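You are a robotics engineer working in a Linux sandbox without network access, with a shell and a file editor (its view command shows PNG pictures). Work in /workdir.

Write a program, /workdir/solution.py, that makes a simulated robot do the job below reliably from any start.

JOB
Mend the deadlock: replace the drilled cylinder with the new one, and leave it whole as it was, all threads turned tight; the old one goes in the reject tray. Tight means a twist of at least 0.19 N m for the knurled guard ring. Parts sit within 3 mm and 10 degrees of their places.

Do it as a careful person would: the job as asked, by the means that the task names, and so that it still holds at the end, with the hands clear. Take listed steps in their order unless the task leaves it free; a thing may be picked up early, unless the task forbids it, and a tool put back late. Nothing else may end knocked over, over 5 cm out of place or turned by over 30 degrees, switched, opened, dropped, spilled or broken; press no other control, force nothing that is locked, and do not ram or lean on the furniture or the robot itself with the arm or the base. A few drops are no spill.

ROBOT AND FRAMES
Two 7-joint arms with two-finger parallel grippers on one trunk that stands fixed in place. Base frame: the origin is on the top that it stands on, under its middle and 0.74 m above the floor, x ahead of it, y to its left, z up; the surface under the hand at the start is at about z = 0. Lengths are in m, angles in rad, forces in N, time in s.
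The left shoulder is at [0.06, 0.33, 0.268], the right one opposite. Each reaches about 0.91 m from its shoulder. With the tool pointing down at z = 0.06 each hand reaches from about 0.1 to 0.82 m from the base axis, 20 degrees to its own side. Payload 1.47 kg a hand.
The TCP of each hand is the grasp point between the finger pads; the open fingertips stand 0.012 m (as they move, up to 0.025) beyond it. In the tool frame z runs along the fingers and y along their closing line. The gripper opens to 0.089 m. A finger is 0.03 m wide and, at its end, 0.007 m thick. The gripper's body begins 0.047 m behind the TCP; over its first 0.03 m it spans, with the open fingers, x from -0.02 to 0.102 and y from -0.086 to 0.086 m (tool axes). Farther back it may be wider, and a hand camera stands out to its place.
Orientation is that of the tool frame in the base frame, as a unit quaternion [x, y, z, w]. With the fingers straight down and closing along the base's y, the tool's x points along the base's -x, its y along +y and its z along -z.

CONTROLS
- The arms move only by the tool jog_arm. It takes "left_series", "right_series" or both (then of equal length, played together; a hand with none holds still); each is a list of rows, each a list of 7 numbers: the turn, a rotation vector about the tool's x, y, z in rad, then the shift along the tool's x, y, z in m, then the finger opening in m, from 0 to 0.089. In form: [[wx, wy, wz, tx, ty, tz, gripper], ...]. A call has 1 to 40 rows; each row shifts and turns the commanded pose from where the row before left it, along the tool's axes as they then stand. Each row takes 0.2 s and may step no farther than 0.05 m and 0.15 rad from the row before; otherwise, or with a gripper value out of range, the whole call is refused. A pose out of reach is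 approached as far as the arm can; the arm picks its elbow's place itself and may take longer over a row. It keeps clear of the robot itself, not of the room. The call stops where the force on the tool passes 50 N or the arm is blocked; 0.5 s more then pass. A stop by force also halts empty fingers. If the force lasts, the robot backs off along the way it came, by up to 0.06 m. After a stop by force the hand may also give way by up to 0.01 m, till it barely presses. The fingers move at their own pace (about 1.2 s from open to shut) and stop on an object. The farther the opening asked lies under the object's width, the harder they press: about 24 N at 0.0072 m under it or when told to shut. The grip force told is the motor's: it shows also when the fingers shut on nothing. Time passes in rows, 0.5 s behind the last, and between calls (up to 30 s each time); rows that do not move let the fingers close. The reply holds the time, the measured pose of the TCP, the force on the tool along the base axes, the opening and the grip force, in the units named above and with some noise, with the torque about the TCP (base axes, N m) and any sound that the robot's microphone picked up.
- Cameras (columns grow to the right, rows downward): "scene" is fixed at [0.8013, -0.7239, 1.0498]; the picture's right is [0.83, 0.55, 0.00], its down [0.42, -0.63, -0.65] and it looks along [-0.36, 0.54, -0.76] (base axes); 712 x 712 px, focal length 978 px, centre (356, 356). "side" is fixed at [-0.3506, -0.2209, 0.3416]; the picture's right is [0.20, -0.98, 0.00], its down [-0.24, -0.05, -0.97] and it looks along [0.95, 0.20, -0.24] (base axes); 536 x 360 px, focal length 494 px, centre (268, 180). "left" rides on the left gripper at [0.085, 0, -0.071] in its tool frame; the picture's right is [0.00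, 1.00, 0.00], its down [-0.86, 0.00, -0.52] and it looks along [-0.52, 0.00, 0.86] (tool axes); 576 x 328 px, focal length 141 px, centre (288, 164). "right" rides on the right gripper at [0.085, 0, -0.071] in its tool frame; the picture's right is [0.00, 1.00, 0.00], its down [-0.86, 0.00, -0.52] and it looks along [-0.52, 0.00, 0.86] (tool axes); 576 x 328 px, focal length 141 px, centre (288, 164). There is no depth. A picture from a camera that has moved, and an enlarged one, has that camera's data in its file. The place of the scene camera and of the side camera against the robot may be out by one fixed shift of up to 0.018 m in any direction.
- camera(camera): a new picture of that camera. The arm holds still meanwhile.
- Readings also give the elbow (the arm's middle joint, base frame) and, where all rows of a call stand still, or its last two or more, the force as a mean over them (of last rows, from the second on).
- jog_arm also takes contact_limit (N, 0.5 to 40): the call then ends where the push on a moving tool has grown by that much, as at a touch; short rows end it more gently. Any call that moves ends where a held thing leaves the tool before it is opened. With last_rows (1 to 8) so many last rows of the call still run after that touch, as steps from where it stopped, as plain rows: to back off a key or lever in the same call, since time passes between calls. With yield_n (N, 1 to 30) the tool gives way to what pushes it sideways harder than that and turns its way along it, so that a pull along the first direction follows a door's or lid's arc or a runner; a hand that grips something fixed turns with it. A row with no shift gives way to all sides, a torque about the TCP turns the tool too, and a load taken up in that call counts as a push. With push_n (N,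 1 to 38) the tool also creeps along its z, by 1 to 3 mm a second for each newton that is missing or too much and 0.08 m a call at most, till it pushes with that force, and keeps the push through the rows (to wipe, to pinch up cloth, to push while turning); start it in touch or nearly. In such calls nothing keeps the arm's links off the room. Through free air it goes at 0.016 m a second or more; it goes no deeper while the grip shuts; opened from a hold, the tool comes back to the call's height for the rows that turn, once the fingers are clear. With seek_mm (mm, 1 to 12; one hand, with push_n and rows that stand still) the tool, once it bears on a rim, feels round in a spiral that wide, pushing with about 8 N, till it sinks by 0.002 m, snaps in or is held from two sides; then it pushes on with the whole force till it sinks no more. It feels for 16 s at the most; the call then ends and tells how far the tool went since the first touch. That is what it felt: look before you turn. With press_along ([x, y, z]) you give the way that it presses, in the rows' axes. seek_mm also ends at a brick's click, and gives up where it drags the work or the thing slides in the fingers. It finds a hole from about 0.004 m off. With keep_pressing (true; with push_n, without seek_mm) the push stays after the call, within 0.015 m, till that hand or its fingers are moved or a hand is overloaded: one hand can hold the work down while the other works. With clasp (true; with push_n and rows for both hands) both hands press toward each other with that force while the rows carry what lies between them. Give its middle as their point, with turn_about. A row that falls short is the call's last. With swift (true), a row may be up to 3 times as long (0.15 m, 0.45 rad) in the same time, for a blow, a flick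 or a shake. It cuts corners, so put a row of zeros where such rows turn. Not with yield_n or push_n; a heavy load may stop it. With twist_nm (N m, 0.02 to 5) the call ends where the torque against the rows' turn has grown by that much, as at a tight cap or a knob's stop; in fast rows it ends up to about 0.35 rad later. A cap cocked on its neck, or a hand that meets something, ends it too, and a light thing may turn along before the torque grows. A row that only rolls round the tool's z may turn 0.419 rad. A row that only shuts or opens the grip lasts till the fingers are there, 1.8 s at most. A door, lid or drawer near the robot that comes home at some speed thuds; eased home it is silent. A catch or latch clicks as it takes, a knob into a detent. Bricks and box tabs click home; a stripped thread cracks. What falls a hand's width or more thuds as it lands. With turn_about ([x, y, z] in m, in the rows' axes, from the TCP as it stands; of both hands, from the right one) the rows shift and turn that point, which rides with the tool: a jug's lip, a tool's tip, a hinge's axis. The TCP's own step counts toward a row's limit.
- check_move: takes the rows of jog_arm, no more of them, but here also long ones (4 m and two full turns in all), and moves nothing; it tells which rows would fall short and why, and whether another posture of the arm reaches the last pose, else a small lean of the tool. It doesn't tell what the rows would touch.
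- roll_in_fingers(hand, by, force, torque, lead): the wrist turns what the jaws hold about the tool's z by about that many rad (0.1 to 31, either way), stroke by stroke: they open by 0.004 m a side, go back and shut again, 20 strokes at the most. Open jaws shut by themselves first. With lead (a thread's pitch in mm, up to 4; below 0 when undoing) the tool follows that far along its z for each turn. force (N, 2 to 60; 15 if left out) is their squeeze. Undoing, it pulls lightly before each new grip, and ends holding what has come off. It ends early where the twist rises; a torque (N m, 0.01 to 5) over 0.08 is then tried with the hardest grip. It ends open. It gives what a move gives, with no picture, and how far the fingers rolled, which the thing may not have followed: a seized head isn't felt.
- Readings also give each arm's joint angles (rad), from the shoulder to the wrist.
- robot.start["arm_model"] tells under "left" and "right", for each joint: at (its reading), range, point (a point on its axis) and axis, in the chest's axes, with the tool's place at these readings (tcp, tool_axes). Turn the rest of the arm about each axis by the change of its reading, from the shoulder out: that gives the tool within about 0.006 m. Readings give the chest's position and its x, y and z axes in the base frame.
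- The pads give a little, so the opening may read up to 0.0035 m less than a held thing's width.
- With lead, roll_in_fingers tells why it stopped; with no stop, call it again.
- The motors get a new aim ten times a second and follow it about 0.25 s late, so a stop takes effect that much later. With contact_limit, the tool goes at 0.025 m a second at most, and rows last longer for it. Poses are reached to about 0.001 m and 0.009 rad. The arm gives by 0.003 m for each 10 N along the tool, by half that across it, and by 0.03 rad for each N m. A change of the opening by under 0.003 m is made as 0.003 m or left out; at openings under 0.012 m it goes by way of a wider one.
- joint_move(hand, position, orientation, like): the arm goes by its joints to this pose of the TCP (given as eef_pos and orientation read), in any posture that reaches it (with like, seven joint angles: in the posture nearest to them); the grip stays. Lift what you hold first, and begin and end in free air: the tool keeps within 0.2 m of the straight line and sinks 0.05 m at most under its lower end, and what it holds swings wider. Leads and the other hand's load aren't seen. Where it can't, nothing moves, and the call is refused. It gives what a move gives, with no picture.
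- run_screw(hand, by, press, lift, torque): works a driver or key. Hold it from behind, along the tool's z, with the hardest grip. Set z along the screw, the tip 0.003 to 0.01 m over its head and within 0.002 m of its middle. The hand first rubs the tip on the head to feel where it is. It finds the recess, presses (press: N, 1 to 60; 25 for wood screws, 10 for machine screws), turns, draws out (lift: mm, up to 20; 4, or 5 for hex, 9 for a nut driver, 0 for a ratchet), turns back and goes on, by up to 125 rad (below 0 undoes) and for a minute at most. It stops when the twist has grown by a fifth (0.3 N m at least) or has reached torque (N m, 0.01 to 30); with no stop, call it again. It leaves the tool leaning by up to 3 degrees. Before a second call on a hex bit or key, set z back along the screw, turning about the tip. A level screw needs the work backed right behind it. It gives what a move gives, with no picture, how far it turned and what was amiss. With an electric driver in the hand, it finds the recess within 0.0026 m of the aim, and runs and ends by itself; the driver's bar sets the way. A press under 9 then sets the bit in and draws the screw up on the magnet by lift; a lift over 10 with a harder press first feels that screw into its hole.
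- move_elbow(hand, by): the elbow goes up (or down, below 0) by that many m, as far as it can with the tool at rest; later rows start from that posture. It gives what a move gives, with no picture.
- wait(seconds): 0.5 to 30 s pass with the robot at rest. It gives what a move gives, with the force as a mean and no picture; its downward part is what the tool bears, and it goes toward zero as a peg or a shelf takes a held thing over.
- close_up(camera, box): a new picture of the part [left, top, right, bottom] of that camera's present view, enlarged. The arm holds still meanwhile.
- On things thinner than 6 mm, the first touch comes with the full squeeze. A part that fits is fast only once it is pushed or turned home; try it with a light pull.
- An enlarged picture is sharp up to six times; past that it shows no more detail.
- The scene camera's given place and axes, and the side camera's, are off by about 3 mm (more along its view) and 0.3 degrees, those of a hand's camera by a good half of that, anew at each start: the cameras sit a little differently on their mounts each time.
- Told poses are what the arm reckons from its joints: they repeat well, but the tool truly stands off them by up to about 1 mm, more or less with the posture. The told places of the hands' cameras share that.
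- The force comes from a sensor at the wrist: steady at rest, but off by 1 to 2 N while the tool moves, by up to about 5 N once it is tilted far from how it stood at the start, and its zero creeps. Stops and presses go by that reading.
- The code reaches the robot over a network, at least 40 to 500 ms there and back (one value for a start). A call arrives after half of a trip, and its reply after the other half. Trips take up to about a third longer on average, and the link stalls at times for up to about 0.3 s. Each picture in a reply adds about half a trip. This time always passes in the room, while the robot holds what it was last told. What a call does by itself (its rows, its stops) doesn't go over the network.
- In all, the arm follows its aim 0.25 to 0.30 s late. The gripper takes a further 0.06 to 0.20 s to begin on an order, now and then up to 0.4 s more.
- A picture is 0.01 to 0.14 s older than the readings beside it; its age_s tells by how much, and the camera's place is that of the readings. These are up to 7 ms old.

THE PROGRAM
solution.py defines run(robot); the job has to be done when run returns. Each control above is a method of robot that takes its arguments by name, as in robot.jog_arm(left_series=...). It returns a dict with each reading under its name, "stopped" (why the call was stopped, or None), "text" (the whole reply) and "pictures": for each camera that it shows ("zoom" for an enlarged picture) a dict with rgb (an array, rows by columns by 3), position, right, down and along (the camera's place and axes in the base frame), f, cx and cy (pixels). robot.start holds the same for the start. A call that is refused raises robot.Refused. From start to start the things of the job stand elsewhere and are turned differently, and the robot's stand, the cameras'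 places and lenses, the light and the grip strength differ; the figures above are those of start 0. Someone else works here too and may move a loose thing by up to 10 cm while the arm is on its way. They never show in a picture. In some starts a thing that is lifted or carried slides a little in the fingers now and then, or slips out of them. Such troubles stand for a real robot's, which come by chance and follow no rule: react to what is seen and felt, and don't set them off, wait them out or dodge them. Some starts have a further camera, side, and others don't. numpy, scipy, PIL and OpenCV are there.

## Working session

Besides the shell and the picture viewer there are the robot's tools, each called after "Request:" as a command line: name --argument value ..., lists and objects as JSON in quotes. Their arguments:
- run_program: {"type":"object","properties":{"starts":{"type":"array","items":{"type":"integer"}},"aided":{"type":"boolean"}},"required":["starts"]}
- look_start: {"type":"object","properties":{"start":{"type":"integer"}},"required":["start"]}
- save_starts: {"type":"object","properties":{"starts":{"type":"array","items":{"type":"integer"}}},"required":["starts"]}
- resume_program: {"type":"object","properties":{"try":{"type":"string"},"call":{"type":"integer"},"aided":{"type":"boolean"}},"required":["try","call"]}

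Start 0 reads:
time_s: 0.0
left_eef_pos: [0.4487, 0.1129, 0.2735]
left_orientation: [0.0, 1.0, 0.0, 0.0]
left_ft_force: [0.0, 0.0, 0.0]
left_wrist_torque: [0.0, 0.0, 0.0]
left_grip_width: 0.0889
left_gripper_force: 0.1
left_joint angles: [0.473, -0.106, 0.035, 2.028, 0.003, 1.222, -2.635]
left_elbow: [0.078, 0.3189, 0.565]
right_eef_pos: [0.3942, -0.2422, 0.3356]
right_orientation: [0.0, 1.0, 0.0, 0.0]
right_ft_force: [0.0, 0.0, 0.0]
right_wrist_torque: [0.0, 0.0, 0.0]
right_grip_width: 0.0889
right_gripper_force: 0.1
right_joint angles: [1.325, -0.698, -0.744, 2.138, -0.45, 1.557, -2.424]
right_elbow: [0.056, -0.492, 0.517]
chest position: [0.0002, -0.0001, 0.2681]
chest axes: [[1.0, -0.0002, 0.0], [0.0002, 1.0, 0.0], [0.0, 0.0, 1.0]]
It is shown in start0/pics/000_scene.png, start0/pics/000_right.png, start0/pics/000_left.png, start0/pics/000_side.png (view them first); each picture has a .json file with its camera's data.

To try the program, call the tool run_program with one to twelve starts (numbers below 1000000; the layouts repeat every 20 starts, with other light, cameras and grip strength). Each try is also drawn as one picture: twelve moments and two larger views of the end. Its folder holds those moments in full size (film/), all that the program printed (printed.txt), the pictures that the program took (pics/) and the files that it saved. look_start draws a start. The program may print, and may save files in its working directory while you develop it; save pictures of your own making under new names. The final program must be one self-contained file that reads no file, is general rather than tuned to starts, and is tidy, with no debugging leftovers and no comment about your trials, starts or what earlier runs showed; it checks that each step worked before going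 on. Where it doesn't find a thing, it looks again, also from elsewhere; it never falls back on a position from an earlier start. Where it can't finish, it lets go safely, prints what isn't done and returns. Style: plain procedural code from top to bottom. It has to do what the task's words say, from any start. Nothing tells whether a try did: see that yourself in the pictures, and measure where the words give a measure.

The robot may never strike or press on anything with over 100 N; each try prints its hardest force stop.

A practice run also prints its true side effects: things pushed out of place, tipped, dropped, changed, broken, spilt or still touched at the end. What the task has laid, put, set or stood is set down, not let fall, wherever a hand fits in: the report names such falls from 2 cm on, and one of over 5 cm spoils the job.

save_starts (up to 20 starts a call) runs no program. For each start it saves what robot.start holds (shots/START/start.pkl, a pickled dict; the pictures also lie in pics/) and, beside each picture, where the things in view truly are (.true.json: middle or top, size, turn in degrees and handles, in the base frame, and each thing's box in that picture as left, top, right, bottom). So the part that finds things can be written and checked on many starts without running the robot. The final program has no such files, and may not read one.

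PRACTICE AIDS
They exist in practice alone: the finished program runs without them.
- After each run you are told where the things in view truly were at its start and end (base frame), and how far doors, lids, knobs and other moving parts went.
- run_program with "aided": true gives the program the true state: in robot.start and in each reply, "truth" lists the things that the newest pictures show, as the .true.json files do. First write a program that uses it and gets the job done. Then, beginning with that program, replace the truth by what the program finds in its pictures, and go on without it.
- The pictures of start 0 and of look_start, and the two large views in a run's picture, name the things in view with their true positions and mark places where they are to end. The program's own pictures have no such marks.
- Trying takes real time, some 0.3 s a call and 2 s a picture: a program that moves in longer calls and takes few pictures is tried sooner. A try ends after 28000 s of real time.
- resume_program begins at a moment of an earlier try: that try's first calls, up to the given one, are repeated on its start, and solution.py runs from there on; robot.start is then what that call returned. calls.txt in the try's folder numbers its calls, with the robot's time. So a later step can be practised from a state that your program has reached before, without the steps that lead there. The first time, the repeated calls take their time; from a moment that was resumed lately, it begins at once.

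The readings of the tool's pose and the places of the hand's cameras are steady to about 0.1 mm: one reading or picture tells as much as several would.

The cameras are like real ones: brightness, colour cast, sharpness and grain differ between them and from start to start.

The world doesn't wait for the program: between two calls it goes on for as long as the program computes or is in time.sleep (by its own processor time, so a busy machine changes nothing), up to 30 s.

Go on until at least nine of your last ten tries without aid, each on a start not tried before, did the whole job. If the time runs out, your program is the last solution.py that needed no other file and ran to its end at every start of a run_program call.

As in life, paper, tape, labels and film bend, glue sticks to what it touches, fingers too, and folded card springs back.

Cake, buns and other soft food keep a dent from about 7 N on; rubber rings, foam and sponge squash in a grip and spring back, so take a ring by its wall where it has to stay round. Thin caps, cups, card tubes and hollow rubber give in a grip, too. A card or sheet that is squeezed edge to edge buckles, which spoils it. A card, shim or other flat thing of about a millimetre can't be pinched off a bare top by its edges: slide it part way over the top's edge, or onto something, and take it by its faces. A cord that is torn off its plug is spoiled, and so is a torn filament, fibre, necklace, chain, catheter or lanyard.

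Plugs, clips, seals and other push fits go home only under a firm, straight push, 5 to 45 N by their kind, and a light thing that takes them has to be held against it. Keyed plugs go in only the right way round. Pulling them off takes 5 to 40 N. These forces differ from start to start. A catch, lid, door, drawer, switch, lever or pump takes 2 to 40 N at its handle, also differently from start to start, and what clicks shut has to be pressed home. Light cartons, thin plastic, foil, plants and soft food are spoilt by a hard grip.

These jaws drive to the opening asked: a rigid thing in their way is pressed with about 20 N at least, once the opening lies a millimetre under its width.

```bash
cd /workdir; ls -laR . | head -50; cat start0/pics/*.json; nproc; free -g; python3 -c "import numpy, scipy, cv2, PIL, sys; print(sys.version, numpy.__version__, scipy.__version__, cv2.__version__, PIL.__version__)"
```

```text
.:
total 16
drwxr-xr-x  4 agent agent 4096 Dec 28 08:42 .
drwxr-xr-x 22 root  root  4096 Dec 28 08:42 ..
drwxr-xr-x  2 agent agent 4096 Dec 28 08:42 pics
drwxr-xr-x  3 agent agent 4096 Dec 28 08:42 start0

./pics:
total 8
drwxr-xr-x 2 agent agent 4096 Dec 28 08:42 .
drwxr-xr-x 4 agent agent 4096 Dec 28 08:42 ..

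./start0:
total 12
drwxr-xr-x 3 agent agent 4096 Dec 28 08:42 .
drwxr-xr-x 4 agent agent 4096 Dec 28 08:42 ..
drwxr-xr-x 2 agent agent 4096 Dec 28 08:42 pics

./start0/pics:
total 1604
drwxr-xr-x 2 agent agent   4096 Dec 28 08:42 .
drwxr-xr-x 3 agent agent   4096 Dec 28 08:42 ..
-rw-r--r-- 1 agent agent    195 Jan  1  1970 000_left.json
-rw-r--r-- 1 agent agent 266292 Jan  1  1970 000_left.png
-rw-r--r-- 1 agent agent    194 Jan  1  1970 000_right.json
-rw-r--r-- 1 agent agent 263512 Jan  1  1970 000_right.png
-rw-r--r-- 1 agent agent    197 Jan  1  1970 000_scene.json
-rw-r--r-- 1 agent agent 749752 Jan  1  1970 000_scene.png
-rw-r--r-- 1 agent agent    200 Jan  1  1970 000_side.json
-rw-r--r-- 1 agent agent 324987 Jan  1  1970 000_side.png
{"position": [0.3639, 0.1134, 0.3448], "right": [-0.0009, 1.0, 0.0009], "down": [0.8565, 0.0002, 0.5162], "along": [0.5162, 0.0013, -0.8565], "f": 141.4, "cx": 288.0, "cy": 164.0, "age_s": 0.045}{"position": [0.3097, -0.2422, 0.4059], "right": [-0.0011, 1.0, 0.0006], "down": [0.856, 0.0007, 0.5169], "along": [0.5169, 0.0011, -0.856], "f": 141.4, "cx": 288.0, "cy": 164.0, "age_s": 0.039}{"position": [0.8013, -0.7239, 1.0498], "right": [0.833, 0.5533, 0.0], "down": [0.4201, -0.6324, -0.6509], "along": [-0.3601, 0.5422, -0.7592], "f": 978.1, "cx": 356.0, "cy": 356.0, "age_s": 0.042}{"position": [-0.3506, -0.2209, 0.3416], "right": [0.2045, -0.9789, 0.0], "down": [-0.2371, -0.0495, -0.9702], "along": [0.9497, 0.1984, -0.2422], "f": 494.5, "cx": 268.0, "cy": 180.0, "age_s": 0.019}2
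               total        used        free      shared  buff/cache   available
Mem:               3           0           3           0           0           3
Swap:              0           0           0
3.13.15 (main, Aug  5 2026, 12:25:43) [GCC 15.3.0] 2.3.5 1.16.1 4.12.0 12.3.0
```

View /workdir/start0/pics/000_scene.png

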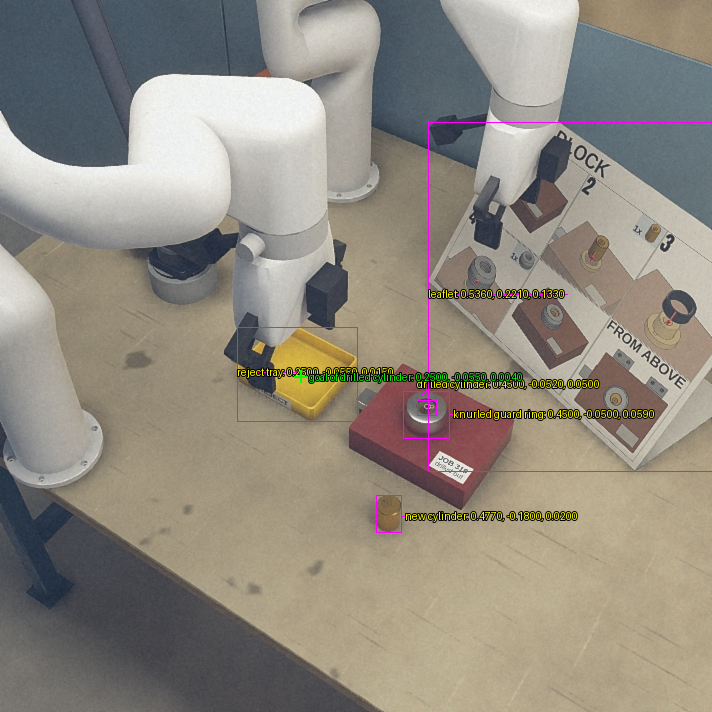

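View /workdir/start0/pics/000_right.png

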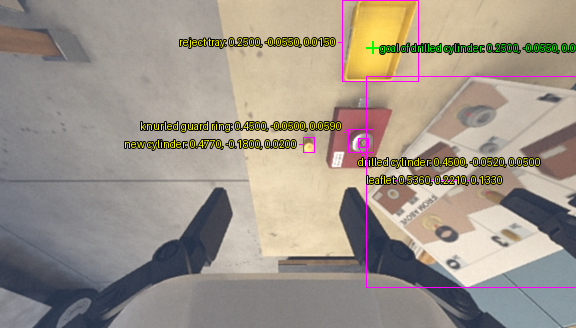

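View /workdir/start0/pics/000_left.png

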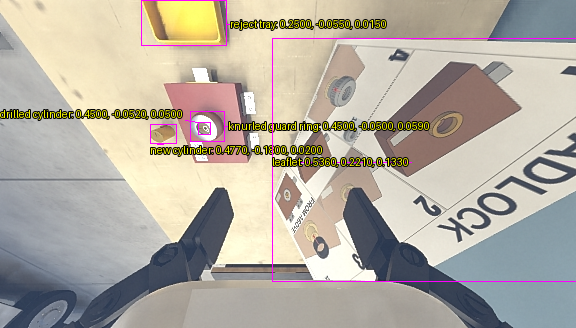

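View /workdir/start0/pics/000_side.png

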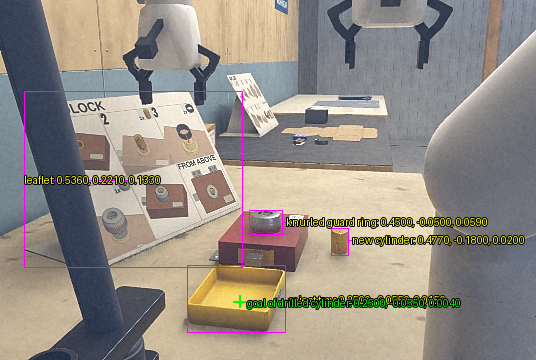

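Request:
save_starts --starts '[0,1,2,3,4,5,6,7,8,9,10,11,12,13,14,15,16,17,18,19]'

```text
shots/0: start.pkl, pics/000_scene.true.json, pics/000_right.true.json, pics/000_left.true.json, pics/000_side.true.json
shots/1: start.pkl, pics/000_scene.true.json, pics/000_right.true.json, pics/000_left.true.json, pics/000_side.true.json
shots/2: start.pkl, pics/000_scene.true.json, pics/000_right.true.json, pics/000_left.true.json, pics/000_side.true.json
shots/3: start.pkl, pics/000_scene.true.json, pics/000_right.true.json, pics/000_left.true.json, pics/000_side.true.json
shots/4: start.pkl, pics/000_scene.true.json, pics/000_right.true.json, pics/000_left.true.json, pics/000_side.true.json
shots/5: start.pkl, pics/000_scene.true.json, pics/000_right.true.json, pics/000_left.true.json, pics/000_side.true.json
shots/6: start.pkl, pics/000_scene.true.json, pics/000_right.true.json, pics/000_left.true.json, pics/000_side.true.json
shots/7: start.pkl, pics/000_scene.true.json, pics/000_right.true.json, pics/000_left.true.json, pics/000_side.true.json
shots/8: start.pkl, pics/000_scene.true.json, pics/000_right.true.json, pics/000_left.true.json, pics/000_side.true.json
shots/9: start.pkl, pics/000_scene.true.json, pics/000_right.true.json, pics/000_left.true.json, pics/000_side.true.json
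shots/10: start.pkl, pics/000_scene.true.json, pics/000_right.true.json, pics/000_left.true.json, pics/000_side.true.json
shots/11: start.pkl, pics/000_scene.true.json, pics/000_right.true.json, pics/000_left.true.json, pics/000_side.true.json
shots/12: start.pkl, pics/000_scene.true.json, pics/000_right.true.json, pics/000_left.true.json, pics/000_side.true.json
shots/13: start.pkl, pics/000_scene.true.json, pics/000_right.true.json, pics/000_left.true.json, pics/000_side.true.json
shots/14: start.pkl, pics/000_scene.true.json, pics/000_right.true.json, pics/000_left.true.json, pics/000_side.true.json
shots/15: start.pkl, pics/000_scene.true.json, pics/000_right.true.json, pics/000_left.true.json, pics/000_side.true.json
shots/16: start.pkl, pics/000_scene.true.json, pics/000_right.true.json, pics/000_left.true.json, pics/000_side.true.json
shots/17: start.pkl, pics/000_scene.true.json, pics/000_right.true.json, pics/000_left.true.json, pics/000_side.true.json
shots/18: start.pkl, pics/000_scene.true.json, pics/000_right.true.json, pics/000_left.true.json, pics/000_side.true.json
shots/19: start.pkl, pics/000_scene.true.json, pics/000_right.true.json, pics/000_left.true.json, pics/000_side.true.json
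```

```bash
cd /workdir; ls shots/0 shots/0/pics; cat shots/0/pics/000_scene.true.json; echo; python3 -c "
import pickle
d=pickle.load(open('shots/0/start.pkl','rb'))
for k,v in d.items():
    if k=='pictures':
        for c,p in v.items(): print(c,{a:(b if a!='rgb' else b.shape) for a,b in p.items()})
    else: print(k,repr(v))
"
```

```text
shots/0:
pics
start.pkl

shots/0/pics:
000_left.json
000_left.png
000_left.true.json
000_right.json
000_right.png
000_right.true.json
000_scene.json
000_scene.png
000_scene.true.json
000_side.json
000_side.png
000_side.true.json
{"time_s": 0.0, "things": [{"name": "new cylinder", "centre": [0.477, -0.18, 0.02], "size": [0.029, 0.032, 0.04], "yaw": -101.0, "tilt": 0, "foot_top_z": [0.0, 0.04], "box": [376, 495, 401, 532]}, {"name": "knurled guard ring", "centre": [0.45, -0.05, 0.059], "size": [0.057, 0.057, 0.029], "yaw": 0.0, "tilt": 0, "foot_top_z": [0.044, 0.073], "box": [403, 391, 449, 438]}, {"name": "drilled cylinder", "centre": [0.45, -0.052, 0.05], "size": [0.029, 0.032, 0.04], "yaw": 0.0, "tilt": 0, "foot_top_z": [0.03, 0.07], "box": [417, 400, 436, 415]}, {"name": "door scrap", "top": [0.25, -0.055, 0.004], "size": [0.124, 0.104], "yaw": 0.0}, {"name": "leaflet", "centre": [0.536, 0.221, 0.133], "size": [0.42, 0.193, 0.265], "yaw": -20.0, "tilt": 0, "foot_top_z": [0.0, 0.265], "box": [428, 122, 712, 471]}, {"name": "reject tray", "centre": [0.25, -0.055, 0.015], "size": [0.13, 0.11, 0.03], "yaw": 0.0, "tilt": 0, "foot_top_z": [0.0, 0.03], "box": [237, 327, 357, 421]}]}
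stopped None
text 'time_s: 0.0\nleft_eef_pos: [0.4487, 0.1129, 0.2735]\nleft_orientation: [0.0, 1.0, 0.0, 0.0]\nleft_ft_force: [0.0, 0.0, 0.0]\nleft_wrist_torque: [0.0, 0.0, 0.0]\nleft_grip_width: 0.0889\nleft_gripper_force: 0.1\nleft_joint angles: [0.473, -0.106, 0.035, 2.028, 0.003, 1.222, -2.635]\nleft_elbow: [0.078, 0.3189, 0.565]\nright_eef_pos: [0.3942, -0.2422, 0.3356]\nright_orientation: [0.0, 1.0, 0.0, 0.0]\nright_ft_force: [0.0, 0.0, 0.0]\nright_wrist_torque: [0.0, 0.0, 0.0]\nright_grip_width: 0.0889\nright_gripper_force: 0.1\nright_joint angles: [1.325, -0.698, -0.744, 2.138, -0.45, 1.557, -2.424]\nright_elbow: [0.056, -0.492, 0.517]\nchest position: [0.0002, -0.0001, 0.2681]\nchest axes: [[1.0, -0.0002, 0.0], [0.0002, 1.0, 0.0], [0.0, 0.0, 1.0]]'
time_s 0.0
left_eef_pos [0.4487, 0.1129, 0.2735]
left_orientation [0.0, 1.0, 0.0, 0.0]
left_ft_force [0.0, 0.0, 0.0]
left_wrist_torque [0.0, 0.0, 0.0]
left_grip_width 0.0889
left_gripper_force 0.1
left_joint angles [0.473, -0.106, 0.035, 2.028, 0.003, 1.222, -2.635]
left_elbow [0.078, 0.3189, 0.565]
right_eef_pos [0.3942, -0.2422, 0.3356]
right_orientation [0.0, 1.0, 0.0, 0.0]
right_ft_force [0.0, 0.0, 0.0]
right_wrist_torque [0.0, 0.0, 0.0]
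right_grip_width 0.0889
right_gripper_force 0.1
right_joint angles [1.325, -0.698, -0.744, 2.138, -0.45, 1.557, -2.424]
right_elbow [0.056, -0.492, 0.517]
chest position [0.0002, -0.0001, 0.2681]
chest axes [[1.0, -0.0002, 0.0], [0.0002, 1.0, 0.0], [0.0, 0.0, 1.0]]
scene {'position': array([ 0.8013, -0.7239,  1.0498]), 'right': array([0.833 , 0.5533, 0.    ]), 'down': array([ 0.4201, -0.6324, -0.6509]), 'along': array([-0.3601,  0.5422, -0.7592]), 'f': 978.1, 'cx': 356.0, 'cy': 356.0, 'age_s': 0.042, 'rgb': (712, 712, 3)}
right {'position': array([ 0.3097, -0.2422,  0.4059]), 'right': array([-1.1e-03,  1.0e+00,  6.0e-04]), 'down': array([8.560e-01, 7.000e-04, 5.169e-01]), 'along': array([ 0.5169,  0.0011, -0.856 ]), 'f': 141.4, 'cx': 288.0, 'cy': 164.0, 'age_s': 0.039, 'rgb': (328, 576, 3)}
left {'position': array([0.3639, 0.1134, 0.3448]), 'right': array([-9.e-04,  1.e+00,  9.e-04]), 'down': array([8.565e-01, 2.000e-04, 5.162e-01]), 'along': array([ 0.5162,  0.0013, -0.8565]), 'f': 141.4, 'cx': 288.0, 'cy': 164.0, 'age_s': 0.045, 'rgb': (328, 576, 3)}
side {'position': array([-0.3506, -0.2209,  0.3416]), 'right': array([ 0.2045, -0.9789,  0.    ]), 'down': array([-0.2371, -0.0495, -0.9702]), 'along': array([ 0.9497,  0.1984, -0.2422]), 'f': 494.5, 'cx': 268.0, 'cy': 180.0, 'age_s': 0.019, 'rgb': (360, 536, 3)}
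arm_model {'left': {'at': [0.47264, -0.10681, 0.03491, 2.0279, 0.00384, 1.22086, -2.63615], 'range': [[-3.05433, 3.05433], [-2.02458, 2.05949], [-3.05433, 3.05433], [-0.05236, 3.15905], [-3.05433, 3.05433], [-1.65806, 3.10669], [-3.05433, 3.05433]], 'point': [[0.06, 0.33, 0.0], [0.06, 0.33, 0.0], [0.0322, 0.3442, 0.2914], [0.0778, 0.3188, 0.297], [0.3823, 0.1498, 0.2522], [0.3823, 0.1498, 0.2522], [0.4487, 0.1129, 0.1552]], 'axis': [[0.0, 0.0, -1.0], [0.4553, 0.8904, 0.0], [0.095, -0.0486, -0.9943], [0.4859, 0.874, 0.0037], [-0.8216, 0.4553, 0.3432], [0.4848, 0.8747, 0.0001], [0.0003, -0.0002, 1.0]], 'slides': [False, False, False, False, False, False, False], 'tcp': [0.4487, 0.113, 0.0054], 'tool_axes': [[-1.0, 0.0006, 0.0003], [0.0006, 1.0, 0.0002], [-0.0003, 0.0002, -1.0]]}, 'right': {'at': [1.32488, -0.69743, -0.74421, 2.13855, -0.45029, 1.55648, -2.42461], 'range': [[-3.05433, 3.05433], [-2.02458, 2.05949], [-3.05433, 3.05433], [-0.05236, 3.15905], [-3.05433, 3.05433], [-1.65806, 3.10669], [-3.05433, 3.05433]], 'point': [[0.06, -0.33, 0.0], [0.06, -0.33, 0.0], [0.0142, -0.5125, 0.2246], [0.0559, -0.4925, 0.2494], [0.3369, -0.2922, 0.3145], [0.3369, -0.2922, 0.3145], [0.3943, -0.2423, 0.2175]], 'axis': [[0.0, 0.0, 1.0], [-0.9699, 0.2435, 0.0], [-0.1564, -0.623, 0.7665], [-0.5871, 0.6827, 0.4351], [0.7538, 0.657, -0.0138], [-0.6571, 0.7538, -0.0002], [0.0004, 0.0002, -1.0]], 'slides': [False, False, False, False, False, False, False], 'tcp': [0.3943, -0.2423, 0.0677], 'tool_axes': [[-1.0, 0.0, -0.0004], [0.0, 1.0, 0.0002], [0.0004, 0.0002, -1.0]]}}
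```

```bash
cd /workdir; python3 -c "
from PIL import Image
import glob
for j in range(0,20,4):
    W=Image.new('RGB',(1424,1424))
    for i in range(4):
        W.paste(Image.open(f'shots/{j+i}/pics/000_scene.png'),((i%2)*712,(i//2)*712))
    W.save(f'pics/scenes_{j}.png')
"
```

```text
(no output)
```

View /workdir/pics/scenes_0.png

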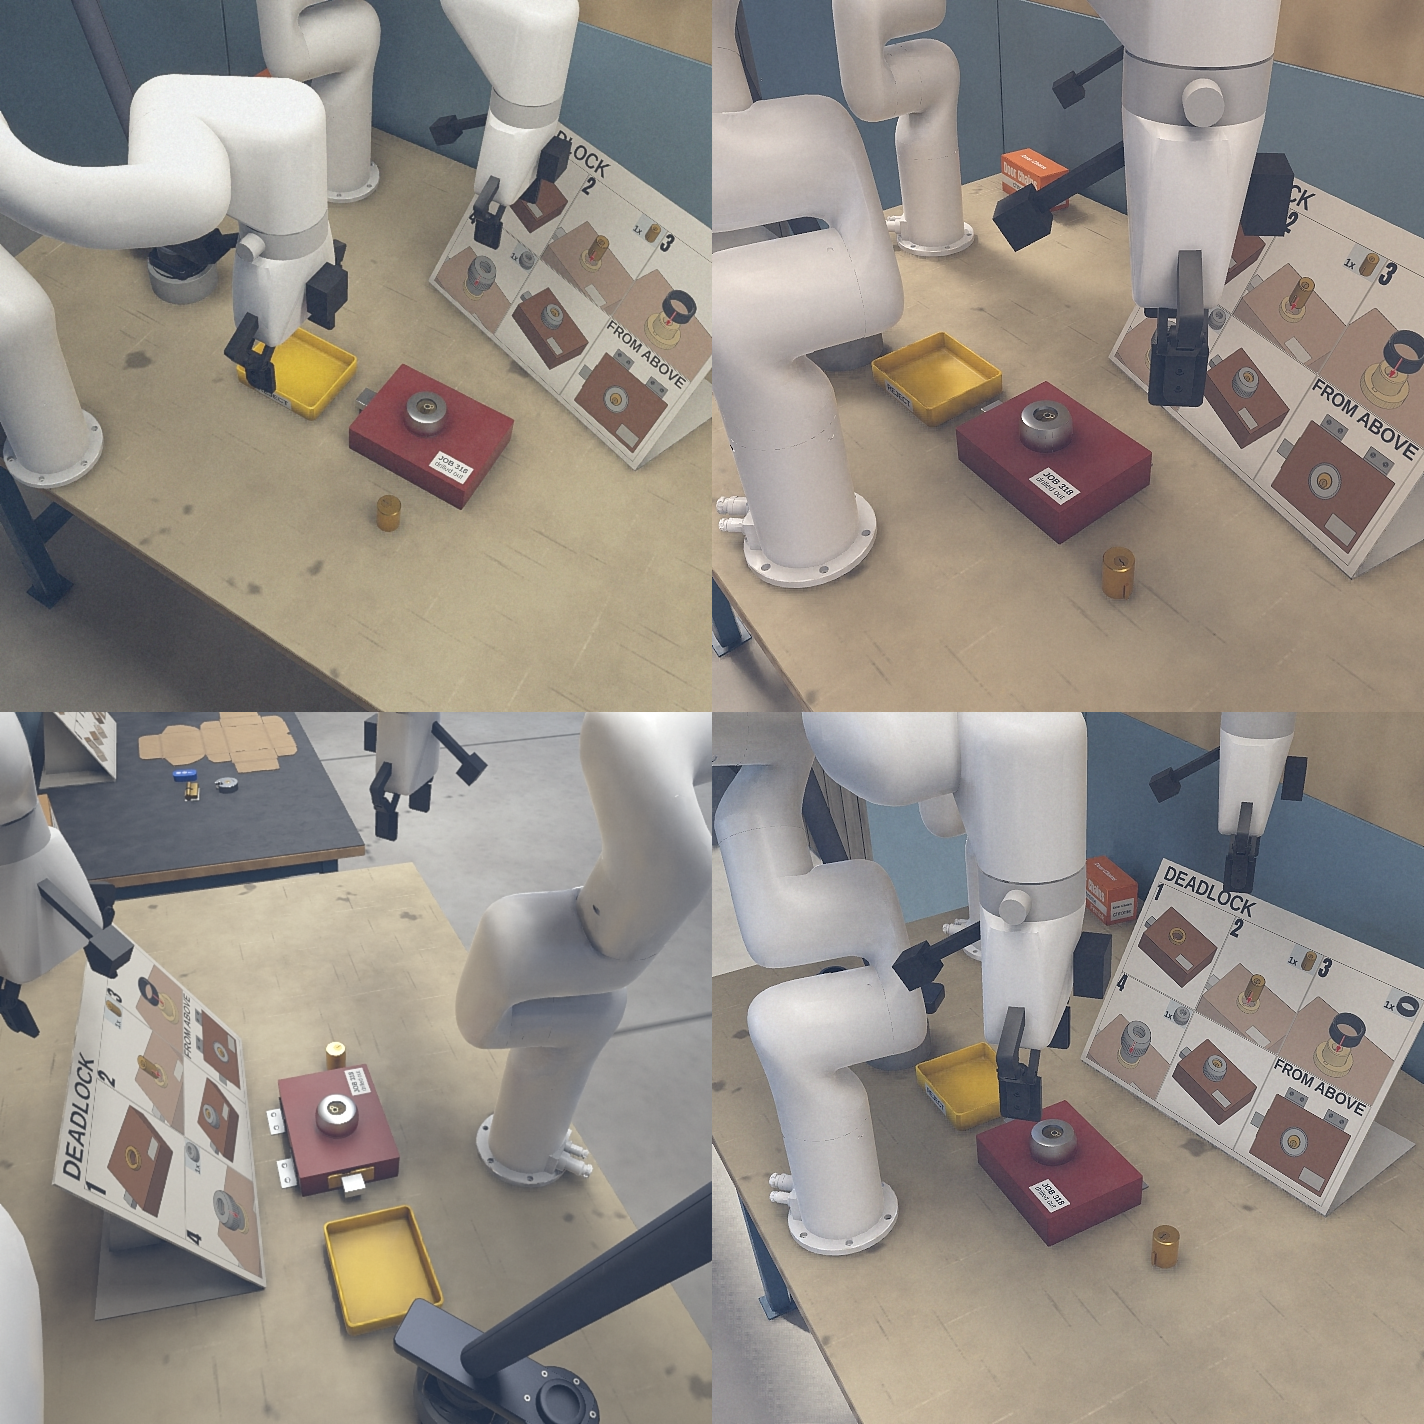

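```bash
cd /workdir; python3 -c "
import json,pickle
for s in range(20):
    d=pickle.load(open(f'shots/{s}/start.pkl','rb'))
    T={}
    for c in d['pictures']:
        for t in json.load(open(f'shots/{s}/pics/000_{c}.true.json'))['things']: T[t['name']]=t
    print(s,list(d['pictures']),d['left_eef_pos'],d['right_eef_pos'],d['chest position'],d['pictures']['scene']['position'], d['pictures']['scene']['f'],d['pictures']['left']['f'])
    for n,t in T.items(): print('    ',n,t.get('centre',t.get('top')),t['size'],t['yaw'],t.get('foot_top_z'))
"
```

```text
0 ['scene', 'right', 'left', 'side'] [0.4487, 0.1129, 0.2735] [0.3942, -0.2422, 0.3356] [0.0002, -0.0001, 0.2681] [ 0.8013 -0.7239  1.0498] 978.1 141.4
     new cylinder [0.477, -0.18, 0.02] [0.029, 0.032, 0.04] -101.0 [0.0, 0.04]
     knurled guard ring [0.45, -0.05, 0.059] [0.057, 0.057, 0.029] 0.0 [0.044, 0.073]
     drilled cylinder [0.45, -0.052, 0.05] [0.029, 0.032, 0.04] 0.0 [0.03, 0.07]
     door scrap [0.25, -0.055, 0.004] [0.124, 0.104] 0.0 None
     leaflet [0.536, 0.221, 0.133] [0.42, 0.193, 0.265] -20.0 [0.0, 0.265]
     reject tray [0.25, -0.055, 0.015] [0.13, 0.11, 0.03] 0.0 [0.0, 0.03]
1 ['scene', 'right', 'left', 'side'] [0.3896, -0.0422, 0.2784] [0.3841, -0.4477, 0.3237] [-0.0, -0.0, 0.2678] [ 0.3255 -0.8911  0.6086] 818.2 141.4
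     new cylinder [0.362, -0.376, 0.02] [0.029, 0.032, 0.04] 28.0 [0.0, 0.04]
     knurled guard ring [0.283, -0.212, 0.059] [0.057, 0.057, 0.029] -45.0 [0.044, 0.073]
     drilled cylinder [0.282, -0.213, 0.05] [0.029, 0.032, 0.04] -45.0 [0.03, 0.07]
     door scrap [0.138, -0.074, 0.004] [0.124, 0.104] -45.0 None
     leaflet [0.544, -0.127, 0.133] [0.42, 0.193, 0.265] -57.0 [0.0, 0.265]
     reject tray [0.138, -0.074, 0.015] [0.13, 0.11, 0.03] -45.0 [0.0, 0.03]
2 ['scene', 'right', 'left', 'side'] [0.4621, -0.0245, 0.3284] [0.3746, -0.5439, 0.3075] [-0.0001, -0.0, 0.268] [-0.025   0.2445  0.7225] 649.6 141.4
     new cylinder [0.36, -0.333, 0.02] [0.029, 0.032, 0.04] -19.0 [0.0, 0.04]
     knurled guard ring [0.283, -0.212, 0.059] [0.057, 0.057, 0.029] -45.0 [0.044, 0.073]
     drilled cylinder [0.282, -0.213, 0.05] [0.029, 0.032, 0.04] -45.0 [0.03, 0.07]
     door scrap [0.138, -0.074, 0.004] [0.124, 0.104] -45.0 None
     leaflet [0.453, -0.082, 0.133] [0.42, 0.193, 0.265] -48.0 [0.0, 0.265]
3 ['scene', 'right', 'left', 'side'] [0.4618, -0.0333, 0.3524] [0.333, -0.4641, 0.356] [0.0, 0.0001, 0.268] [ 0.5003 -1.08    0.8227] 978.1 141.4
     new cylinder [0.433, -0.316, 0.02] [0.029, 0.032, 0.04] -38.0 [0.0, 0.04]
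     knurled guard ring [0.283, -0.212, 0.059] [0.057, 0.057, 0.029] -45.0 [0.044, 0.073]
     drilled cylinder [0.282, -0.213, 0.05] [0.029, 0.032, 0.04] -45.0 [0.03, 0.07]
     door scrap [0.138, -0.074, 0.004] [0.124, 0.104] -45.0 None
     leaflet [0.491, -0.012, 0.133] [0.42, 0.193, 0.265] -35.0 [0.0, 0.265]
4 ['scene', 'right', 'left', 'side'] [0.4615, -0.0334, 0.2369] [0.3498, -0.507, 0.3674] [-0.0, 0.0, 0.2681] [ 0.2362 -1.3203  0.8276] 978.1 141.4
     new cylinder [0.258, -0.422, 0.02] [0.029, 0.032, 0.04] -148.0 [0.0, 0.04]
     knurled guard ring [0.354, -0.283, 0.059] [0.057, 0.057, 0.029] -45.0 [0.044, 0.073]
     drilled cylinder [0.353, -0.284, 0.05] [0.029, 0.032, 0.04] -45.0 [0.03, 0.07]
     door scrap [0.209, -0.145, 0.004] [0.124, 0.104] -45.0 None
     leaflet [0.626, -0.194, 0.133] [0.42, 0.193, 0.265] -47.0 [0.0, 0.265]
     reject tray [0.209, -0.145, 0.015] [0.13, 0.11, 0.03] -45.0 [0.0, 0.03]
5 ['scene', 'right', 'left', 'side'] [0.386, -0.0677, 0.3591] [0.3973, -0.4523, 0.3358] [-0.0001, -0.0, 0.268] [ 0.5993 -1.1381  0.8058] 978.1 141.4
     new cylinder [0.37, -0.402, 0.02] [0.029, 0.032, 0.04] 172.0 [0.0, 0.04]
     knurled guard ring [0.283, -0.283, 0.059] [0.057, 0.057, 0.029] -45.0 [0.044, 0.073]
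     drilled cylinder [0.282, -0.284, 0.05] [0.029, 0.032, 0.04] -45.0 [0.03, 0.07]
     door scrap [0.138, -0.145, 0.004] [0.124, 0.104] -45.0 None
     leaflet [0.378, -0.073, 0.133] [0.42, 0.193, 0.265] -36.0 [0.0, 0.265]
     reject tray [0.138, -0.145, 0.015] [0.13, 0.11, 0.03] -45.0 [0.0, 0.03]
6 ['scene', 'right', 'left', 'side'] [0.3861, -0.0642, 0.2928] [0.4145, -0.5085, 0.3553] [0.0001, 0.0, 0.2681] [ 0.3457 -0.9562  0.5552] 978.1 141.4
     new cylinder [0.51, -0.386, 0.02] [0.029, 0.032, 0.04] -8.0 [0.0, 0.04]
     knurled guard ring [0.354, -0.283, 0.059] [0.057, 0.057, 0.029] -45.0 [0.044, 0.073]
     drilled cylinder [0.353, -0.284, 0.05] [0.029, 0.032, 0.04] -45.0 [0.03, 0.07]
     door scrap [0.209, -0.145, 0.004] [0.124, 0.104] -45.0 None
     leaflet [0.504, -0.025, 0.133] [0.42, 0.193, 0.265] -46.0 [0.0, 0.265]
     reject tray [0.209, -0.145, 0.015] [0.13, 0.11, 0.03] -45.0 [0.0, 0.03]
7 ['scene', 'right', 'left', 'side'] [0.317, -0.0444, 0.3661] [0.3779, -0.4858, 0.3385] [-0.0001, 0.0001, 0.2677] [-0.3722  0.2015  1.0204] 978.1 141.4
     new cylinder [0.383, -0.375, 0.02] [0.029, 0.032, 0.04] 89.0 [0.0, 0.04]
     knurled guard ring [0.283, -0.212, 0.059] [0.057, 0.057, 0.029] -45.0 [0.044, 0.073]
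     drilled cylinder [0.282, -0.213, 0.05] [0.029, 0.032, 0.04] -45.0 [0.03, 0.07]
     door scrap [0.138, -0.074, 0.004] [0.124, 0.104] -45.0 None
     leaflet [0.471, -0.053, 0.133] [0.42, 0.193, 0.265] -62.0 [0.0, 0.265]
     reject tray [0.138, -0.074, 0.015] [0.13, 0.11, 0.03] -45.0 [0.0, 0.03]
8 ['scene', 'right', 'left', 'side'] [0.4631, -0.0027, 0.3431] [0.3784, -0.5398, 0.3665] [0.0003, -0.0001, 0.2679] [-0.1502  0.1538  0.6513] 832.9 141.4
     new cylinder [0.432, -0.526, 0.02] [0.029, 0.032, 0.04] -61.0 [0.0, 0.04]
     knurled guard ring [0.354, -0.283, 0.059] [0.057, 0.057, 0.029] -45.0 [0.044, 0.073]
     drilled cylinder [0.352, -0.284, 0.05] [0.029, 0.032, 0.04] -45.0 [0.03, 0.07]
     door scrap [0.209, -0.145, 0.004] [0.124, 0.104] -45.0 None
     leaflet [0.568, -0.174, 0.133] [0.42, 0.193, 0.265] -62.0 [0.0, 0.265]
     reject tray [0.209, -0.145, 0.015] [0.13, 0.11, 0.03] -45.0 [0.0, 0.03]
9 ['scene', 'right', 'left', 'side'] [0.3842, -0.077, 0.3436] [0.3807, -0.52, 0.3578] [-0.0, -0.0, 0.2681] [ 0.6748 -0.8751  0.5947] 758.2 141.4
     new cylinder [0.566, -0.344, 0.02] [0.029, 0.032, 0.04] 28.0 [0.0, 0.04]
     knurled guard ring [0.354, -0.283, 0.059] [0.057, 0.057, 0.029] -45.0 [0.044, 0.073]
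     drilled cylinder [0.353, -0.284, 0.05] [0.029, 0.032, 0.04] -45.0 [0.03, 0.07]
     door scrap [0.209, -0.145, 0.004] [0.124, 0.104] -45.0 None
     leaflet [0.641, -0.139, 0.133] [0.42, 0.193, 0.265] -50.0 [0.0, 0.265]
     reject tray [0.209, -0.145, 0.015] [0.13, 0.11, 0.03] -45.0 [0.0, 0.03]
10 ['scene', 'right', 'left', 'side'] [0.3482, 0.387, 0.3361] [0.4588, 0.0594, 0.2758] [0.0001, 0.0001, 0.2681] [-0.0435 -0.2045  0.8013] 900.4 141.4
     new cylinder [0.17, 0.066, 0.02] [0.029, 0.032, 0.04] 87.0 [0.0, 0.04]
     knurled guard ring [0.25, 0.2, 0.059] [0.057, 0.057, 0.029] -90.0 [0.044, 0.073]
     drilled cylinder [0.249, 0.2, 0.05] [0.029, 0.032, 0.04] -90.0 [0.03, 0.07]
     door scrap [0.245, 0.4, 0.004] [0.124, 0.104] -90.0 None
     leaflet [0.539, 0.217, 0.133] [0.42, 0.193, 0.265] -82.0 [0.0, 0.265]
     reject tray [0.245, 0.4, 0.015] [0.13, 0.11, 0.03] -90.0 [0.0, 0.03]
11 ['scene', 'right', 'left', 'side'] [0.2968, 0.4016, 0.2631] [0.3871, 0.059, 0.3085] [0.0, -0.0001, 0.268] [-0.1977 -0.4742  1.0486] 978.1 141.4
     new cylinder [0.162, -0.041, 0.02] [0.029, 0.032, 0.04] 106.0 [0.0, 0.04]
     knurled guard ring [0.25, 0.15, 0.059] [0.057, 0.057, 0.029] -90.0 [0.044, 0.073]
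     drilled cylinder [0.249, 0.15, 0.05] [0.029, 0.032, 0.04] -90.0 [0.03, 0.07]
     door scrap [0.245, 0.35, 0.004] [0.124, 0.104] -90.0 None
     reject tray [0.245, 0.35, 0.015] [0.13, 0.11, 0.03] -90.0 [0.0, 0.03]
     leaflet [0.476, 0.24, 0.133] [0.42, 0.193, 0.265] -92.0 [0.0, 0.265]
12 ['scene', 'right', 'left', 'side'] [0.4182, 0.4636, 0.2919] [0.4595, 0.0535, 0.2757] [0.0002, -0.0, 0.2681] [-0.1277 -0.4184  1.109 ] 978.1 141.4
     new cylinder [0.12, 0.077, 0.02] [0.029, 0.032, 0.04] 102.0 [0.0, 0.04]
     knurled guard ring [0.25, 0.25, 0.059] [0.057, 0.057, 0.029] -90.0 [0.044, 0.073]
     drilled cylinder [0.248, 0.25, 0.05] [0.029, 0.032, 0.04] -90.0 [0.03, 0.07]
     door scrap [0.245, 0.45, 0.004] [0.124, 0.104] -90.0 None
     leaflet [0.5, 0.298, 0.133] [0.42, 0.193, 0.265] -70.0 [0.0, 0.265]
     reject tray [0.245, 0.45, 0.015] [0.13, 0.11, 0.03] -90.0 [0.0, 0.03]
13 ['scene', 'right', 'left', 'side'] [0.4189, 0.4865, 0.3125] [0.4617, 0.031, 0.3243] [0.0001, 0.0, 0.2681] [ 0.0323 -0.2603  0.8608] 681.4 141.4
     new cylinder [0.181, -0.037, 0.02] [0.029, 0.032, 0.04] -95.0 [0.0, 0.04]
     knurled guard ring [0.25, 0.15, 0.059] [0.057, 0.057, 0.029] -90.0 [0.044, 0.073]
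     drilled cylinder [0.249, 0.15, 0.05] [0.029, 0.032, 0.04] -90.0 [0.03, 0.07]
     door scrap [0.245, 0.35, 0.004] [0.124, 0.104] -90.0 None
     leaflet [0.478, 0.072, 0.133] [0.42, 0.193, 0.265] -76.0 [0.0, 0.265]
     reject tray [0.245, 0.35, 0.015] [0.13, 0.11, 0.03] -90.0 [0.0, 0.03]
14 ['scene', 'right', 'left', 'side'] [0.3861, 0.5121, 0.2891] [0.4336, -0.33, 0.2897] [-0.0001, 0.0001, 0.2681] [ 0.5986 -0.3325  0.9075] 869.2 141.4
     new cylinder [0.225, -0.046, 0.02] [0.029, 0.032, 0.04] -5.0 [0.0, 0.04]
     knurled guard ring [0.2, 0.15, 0.059] [0.057, 0.057, 0.029] -90.0 [0.044, 0.073]
     drilled cylinder [0.198, 0.15, 0.05] [0.029, 0.032, 0.04] -90.0 [0.03, 0.07]
     door scrap [0.195, 0.35, 0.004] [0.124, 0.104] -90.0 None
     door viewer box [0.655, -0.4, 0.04] [0.12, 0.07, 0.08] -83.0 [0.0, 0.08]
     leaflet [0.506, 0.253, 0.133] [0.42, 0.193, 0.265] -72.0 [0.0, 0.265]
     reject tray [0.195, 0.35, 0.015] [0.13, 0.11, 0.03] -90.0 [0.0, 0.03]
     door chain box [0.655, 0.71, 0.035] [0.13, 0.06, 0.07] -97.0 [0.0, 0.07]
15 ['scene', 'right', 'left', 'side'] [0.3325, 0.4555, 0.3665] [0.4627, 0.0011, 0.3348] [-0.0, 0.0002, 0.268] [-0.166  -0.1406  0.7806] 887.1 141.4
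     new cylinder [0.192, 0.018, 0.02] [0.029, 0.032, 0.04] 52.0 [0.0, 0.04]
     knurled guard ring [0.25, 0.15, 0.059] [0.057, 0.057, 0.029] -90.0 [0.044, 0.073]
     drilled cylinder [0.249, 0.15, 0.05] [0.029, 0.032, 0.04] -90.0 [0.03, 0.07]
     door scrap [0.245, 0.35, 0.004] [0.124, 0.104] -90.0 None
     leaflet [0.55, 0.099, 0.133] [0.42, 0.193, 0.265] -104.0 [0.0, 0.265]
     reject tray [0.245, 0.35, 0.015] [0.13, 0.11, 0.03] -90.0 [0.0, 0.03]
16 ['scene', 'right', 'left', 'side'] [0.3844, -0.0759, 0.3244] [0.4105, -0.4998, 0.3594] [-0.0001, -0.0001, 0.268] [ 0.7596 -0.459   0.7545] 818.3 141.4
     new cylinder [0.42, -0.271, 0.02] [0.029, 0.032, 0.04] 21.0 [0.0, 0.04]
     knurled guard ring [0.283, -0.212, 0.059] [0.057, 0.057, 0.029] -45.0 [0.044, 0.073]
     drilled cylinder [0.282, -0.213, 0.05] [0.029, 0.032, 0.04] -45.0 [0.03, 0.07]
     door scrap [0.138, -0.074, 0.004] [0.124, 0.104] -45.0 None
     leaflet [0.503, -0.062, 0.133] [0.42, 0.193, 0.265] -33.0 [0.0, 0.265]
     reject tray [0.138, -0.074, 0.015] [0.13, 0.11, 0.03] -45.0 [0.0, 0.03]
17 ['scene', 'right', 'left', 'side'] [0.3779, 0.48, 0.2969] [0.4553, 0.0842, 0.3012] [0.0, 0.0, 0.2681] [-0.5415 -0.4398  0.7397] 978.1 141.4
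     new cylinder [0.194, -0.009, 0.02] [0.029, 0.032, 0.04] 96.0 [0.0, 0.04]
     knurled guard ring [0.25, 0.15, 0.059] [0.057, 0.057, 0.029] -90.0 [0.044, 0.073]
     drilled cylinder [0.249, 0.15, 0.05] [0.029, 0.032, 0.04] -90.0 [0.03, 0.07]
     door scrap [0.245, 0.35, 0.004] [0.124, 0.104] -90.0 None
     leaflet [0.548, 0.266, 0.133] [0.42, 0.193, 0.265] -108.0 [0.0, 0.265]
     reject tray [0.245, 0.35, 0.015] [0.13, 0.11, 0.03] -90.0 [0.0, 0.03]
18 ['scene', 'right', 'left', 'side'] [0.3606, 0.5375, 0.292] [0.3895, 0.0416, 0.3422] [0.0, -0.0002, 0.2681] [-0.0464 -0.2749  0.7252] 833.0 141.4
     new cylinder [0.243, 0.04, 0.02] [0.029, 0.032, 0.04] 85.0 [0.0, 0.04]
     knurled guard ring [0.25, 0.25, 0.059] [0.057, 0.057, 0.029] -90.0 [0.044, 0.073]
     drilled cylinder [0.249, 0.25, 0.05] [0.029, 0.032, 0.04] -90.0 [0.03, 0.07]
     door scrap [0.245, 0.45, 0.004] [0.124, 0.104] -90.0 None
     leaflet [0.492, 0.183, 0.133] [0.42, 0.193, 0.265] -73.0 [0.0, 0.265]
     reject tray [0.245, 0.45, 0.015] [0.13, 0.11, 0.03] -90.0 [0.0, 0.03]
19 ['scene', 'right', 'left', 'side'] [0.3922, 0.4391, 0.3087] [0.3866, 0.064, 0.3338] [-0.0, 0.0, 0.2679] [-0.2644 -0.5035  0.9251] 978.1 141.4
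     new cylinder [0.123, 0.144, 0.02] [0.029, 0.032, 0.04] 39.0 [0.0, 0.04]
     knurled guard ring [0.25, 0.15, 0.059] [0.057, 0.057, 0.029] -90.0 [0.044, 0.073]
     drilled cylinder [0.248, 0.15, 0.05] [0.029, 0.032, 0.04] -90.0 [0.03, 0.07]
     door scrap [0.245, 0.35, 0.004] [0.124, 0.104] -90.0 None
     leaflet [0.531, 0.284, 0.133] [0.42, 0.193, 0.265] -86.0 [0.0, 0.265]
     reject tray [0.245, 0.35, 0.015] [0.13, 0.11, 0.03] -90.0 [0.0, 0.03]
```

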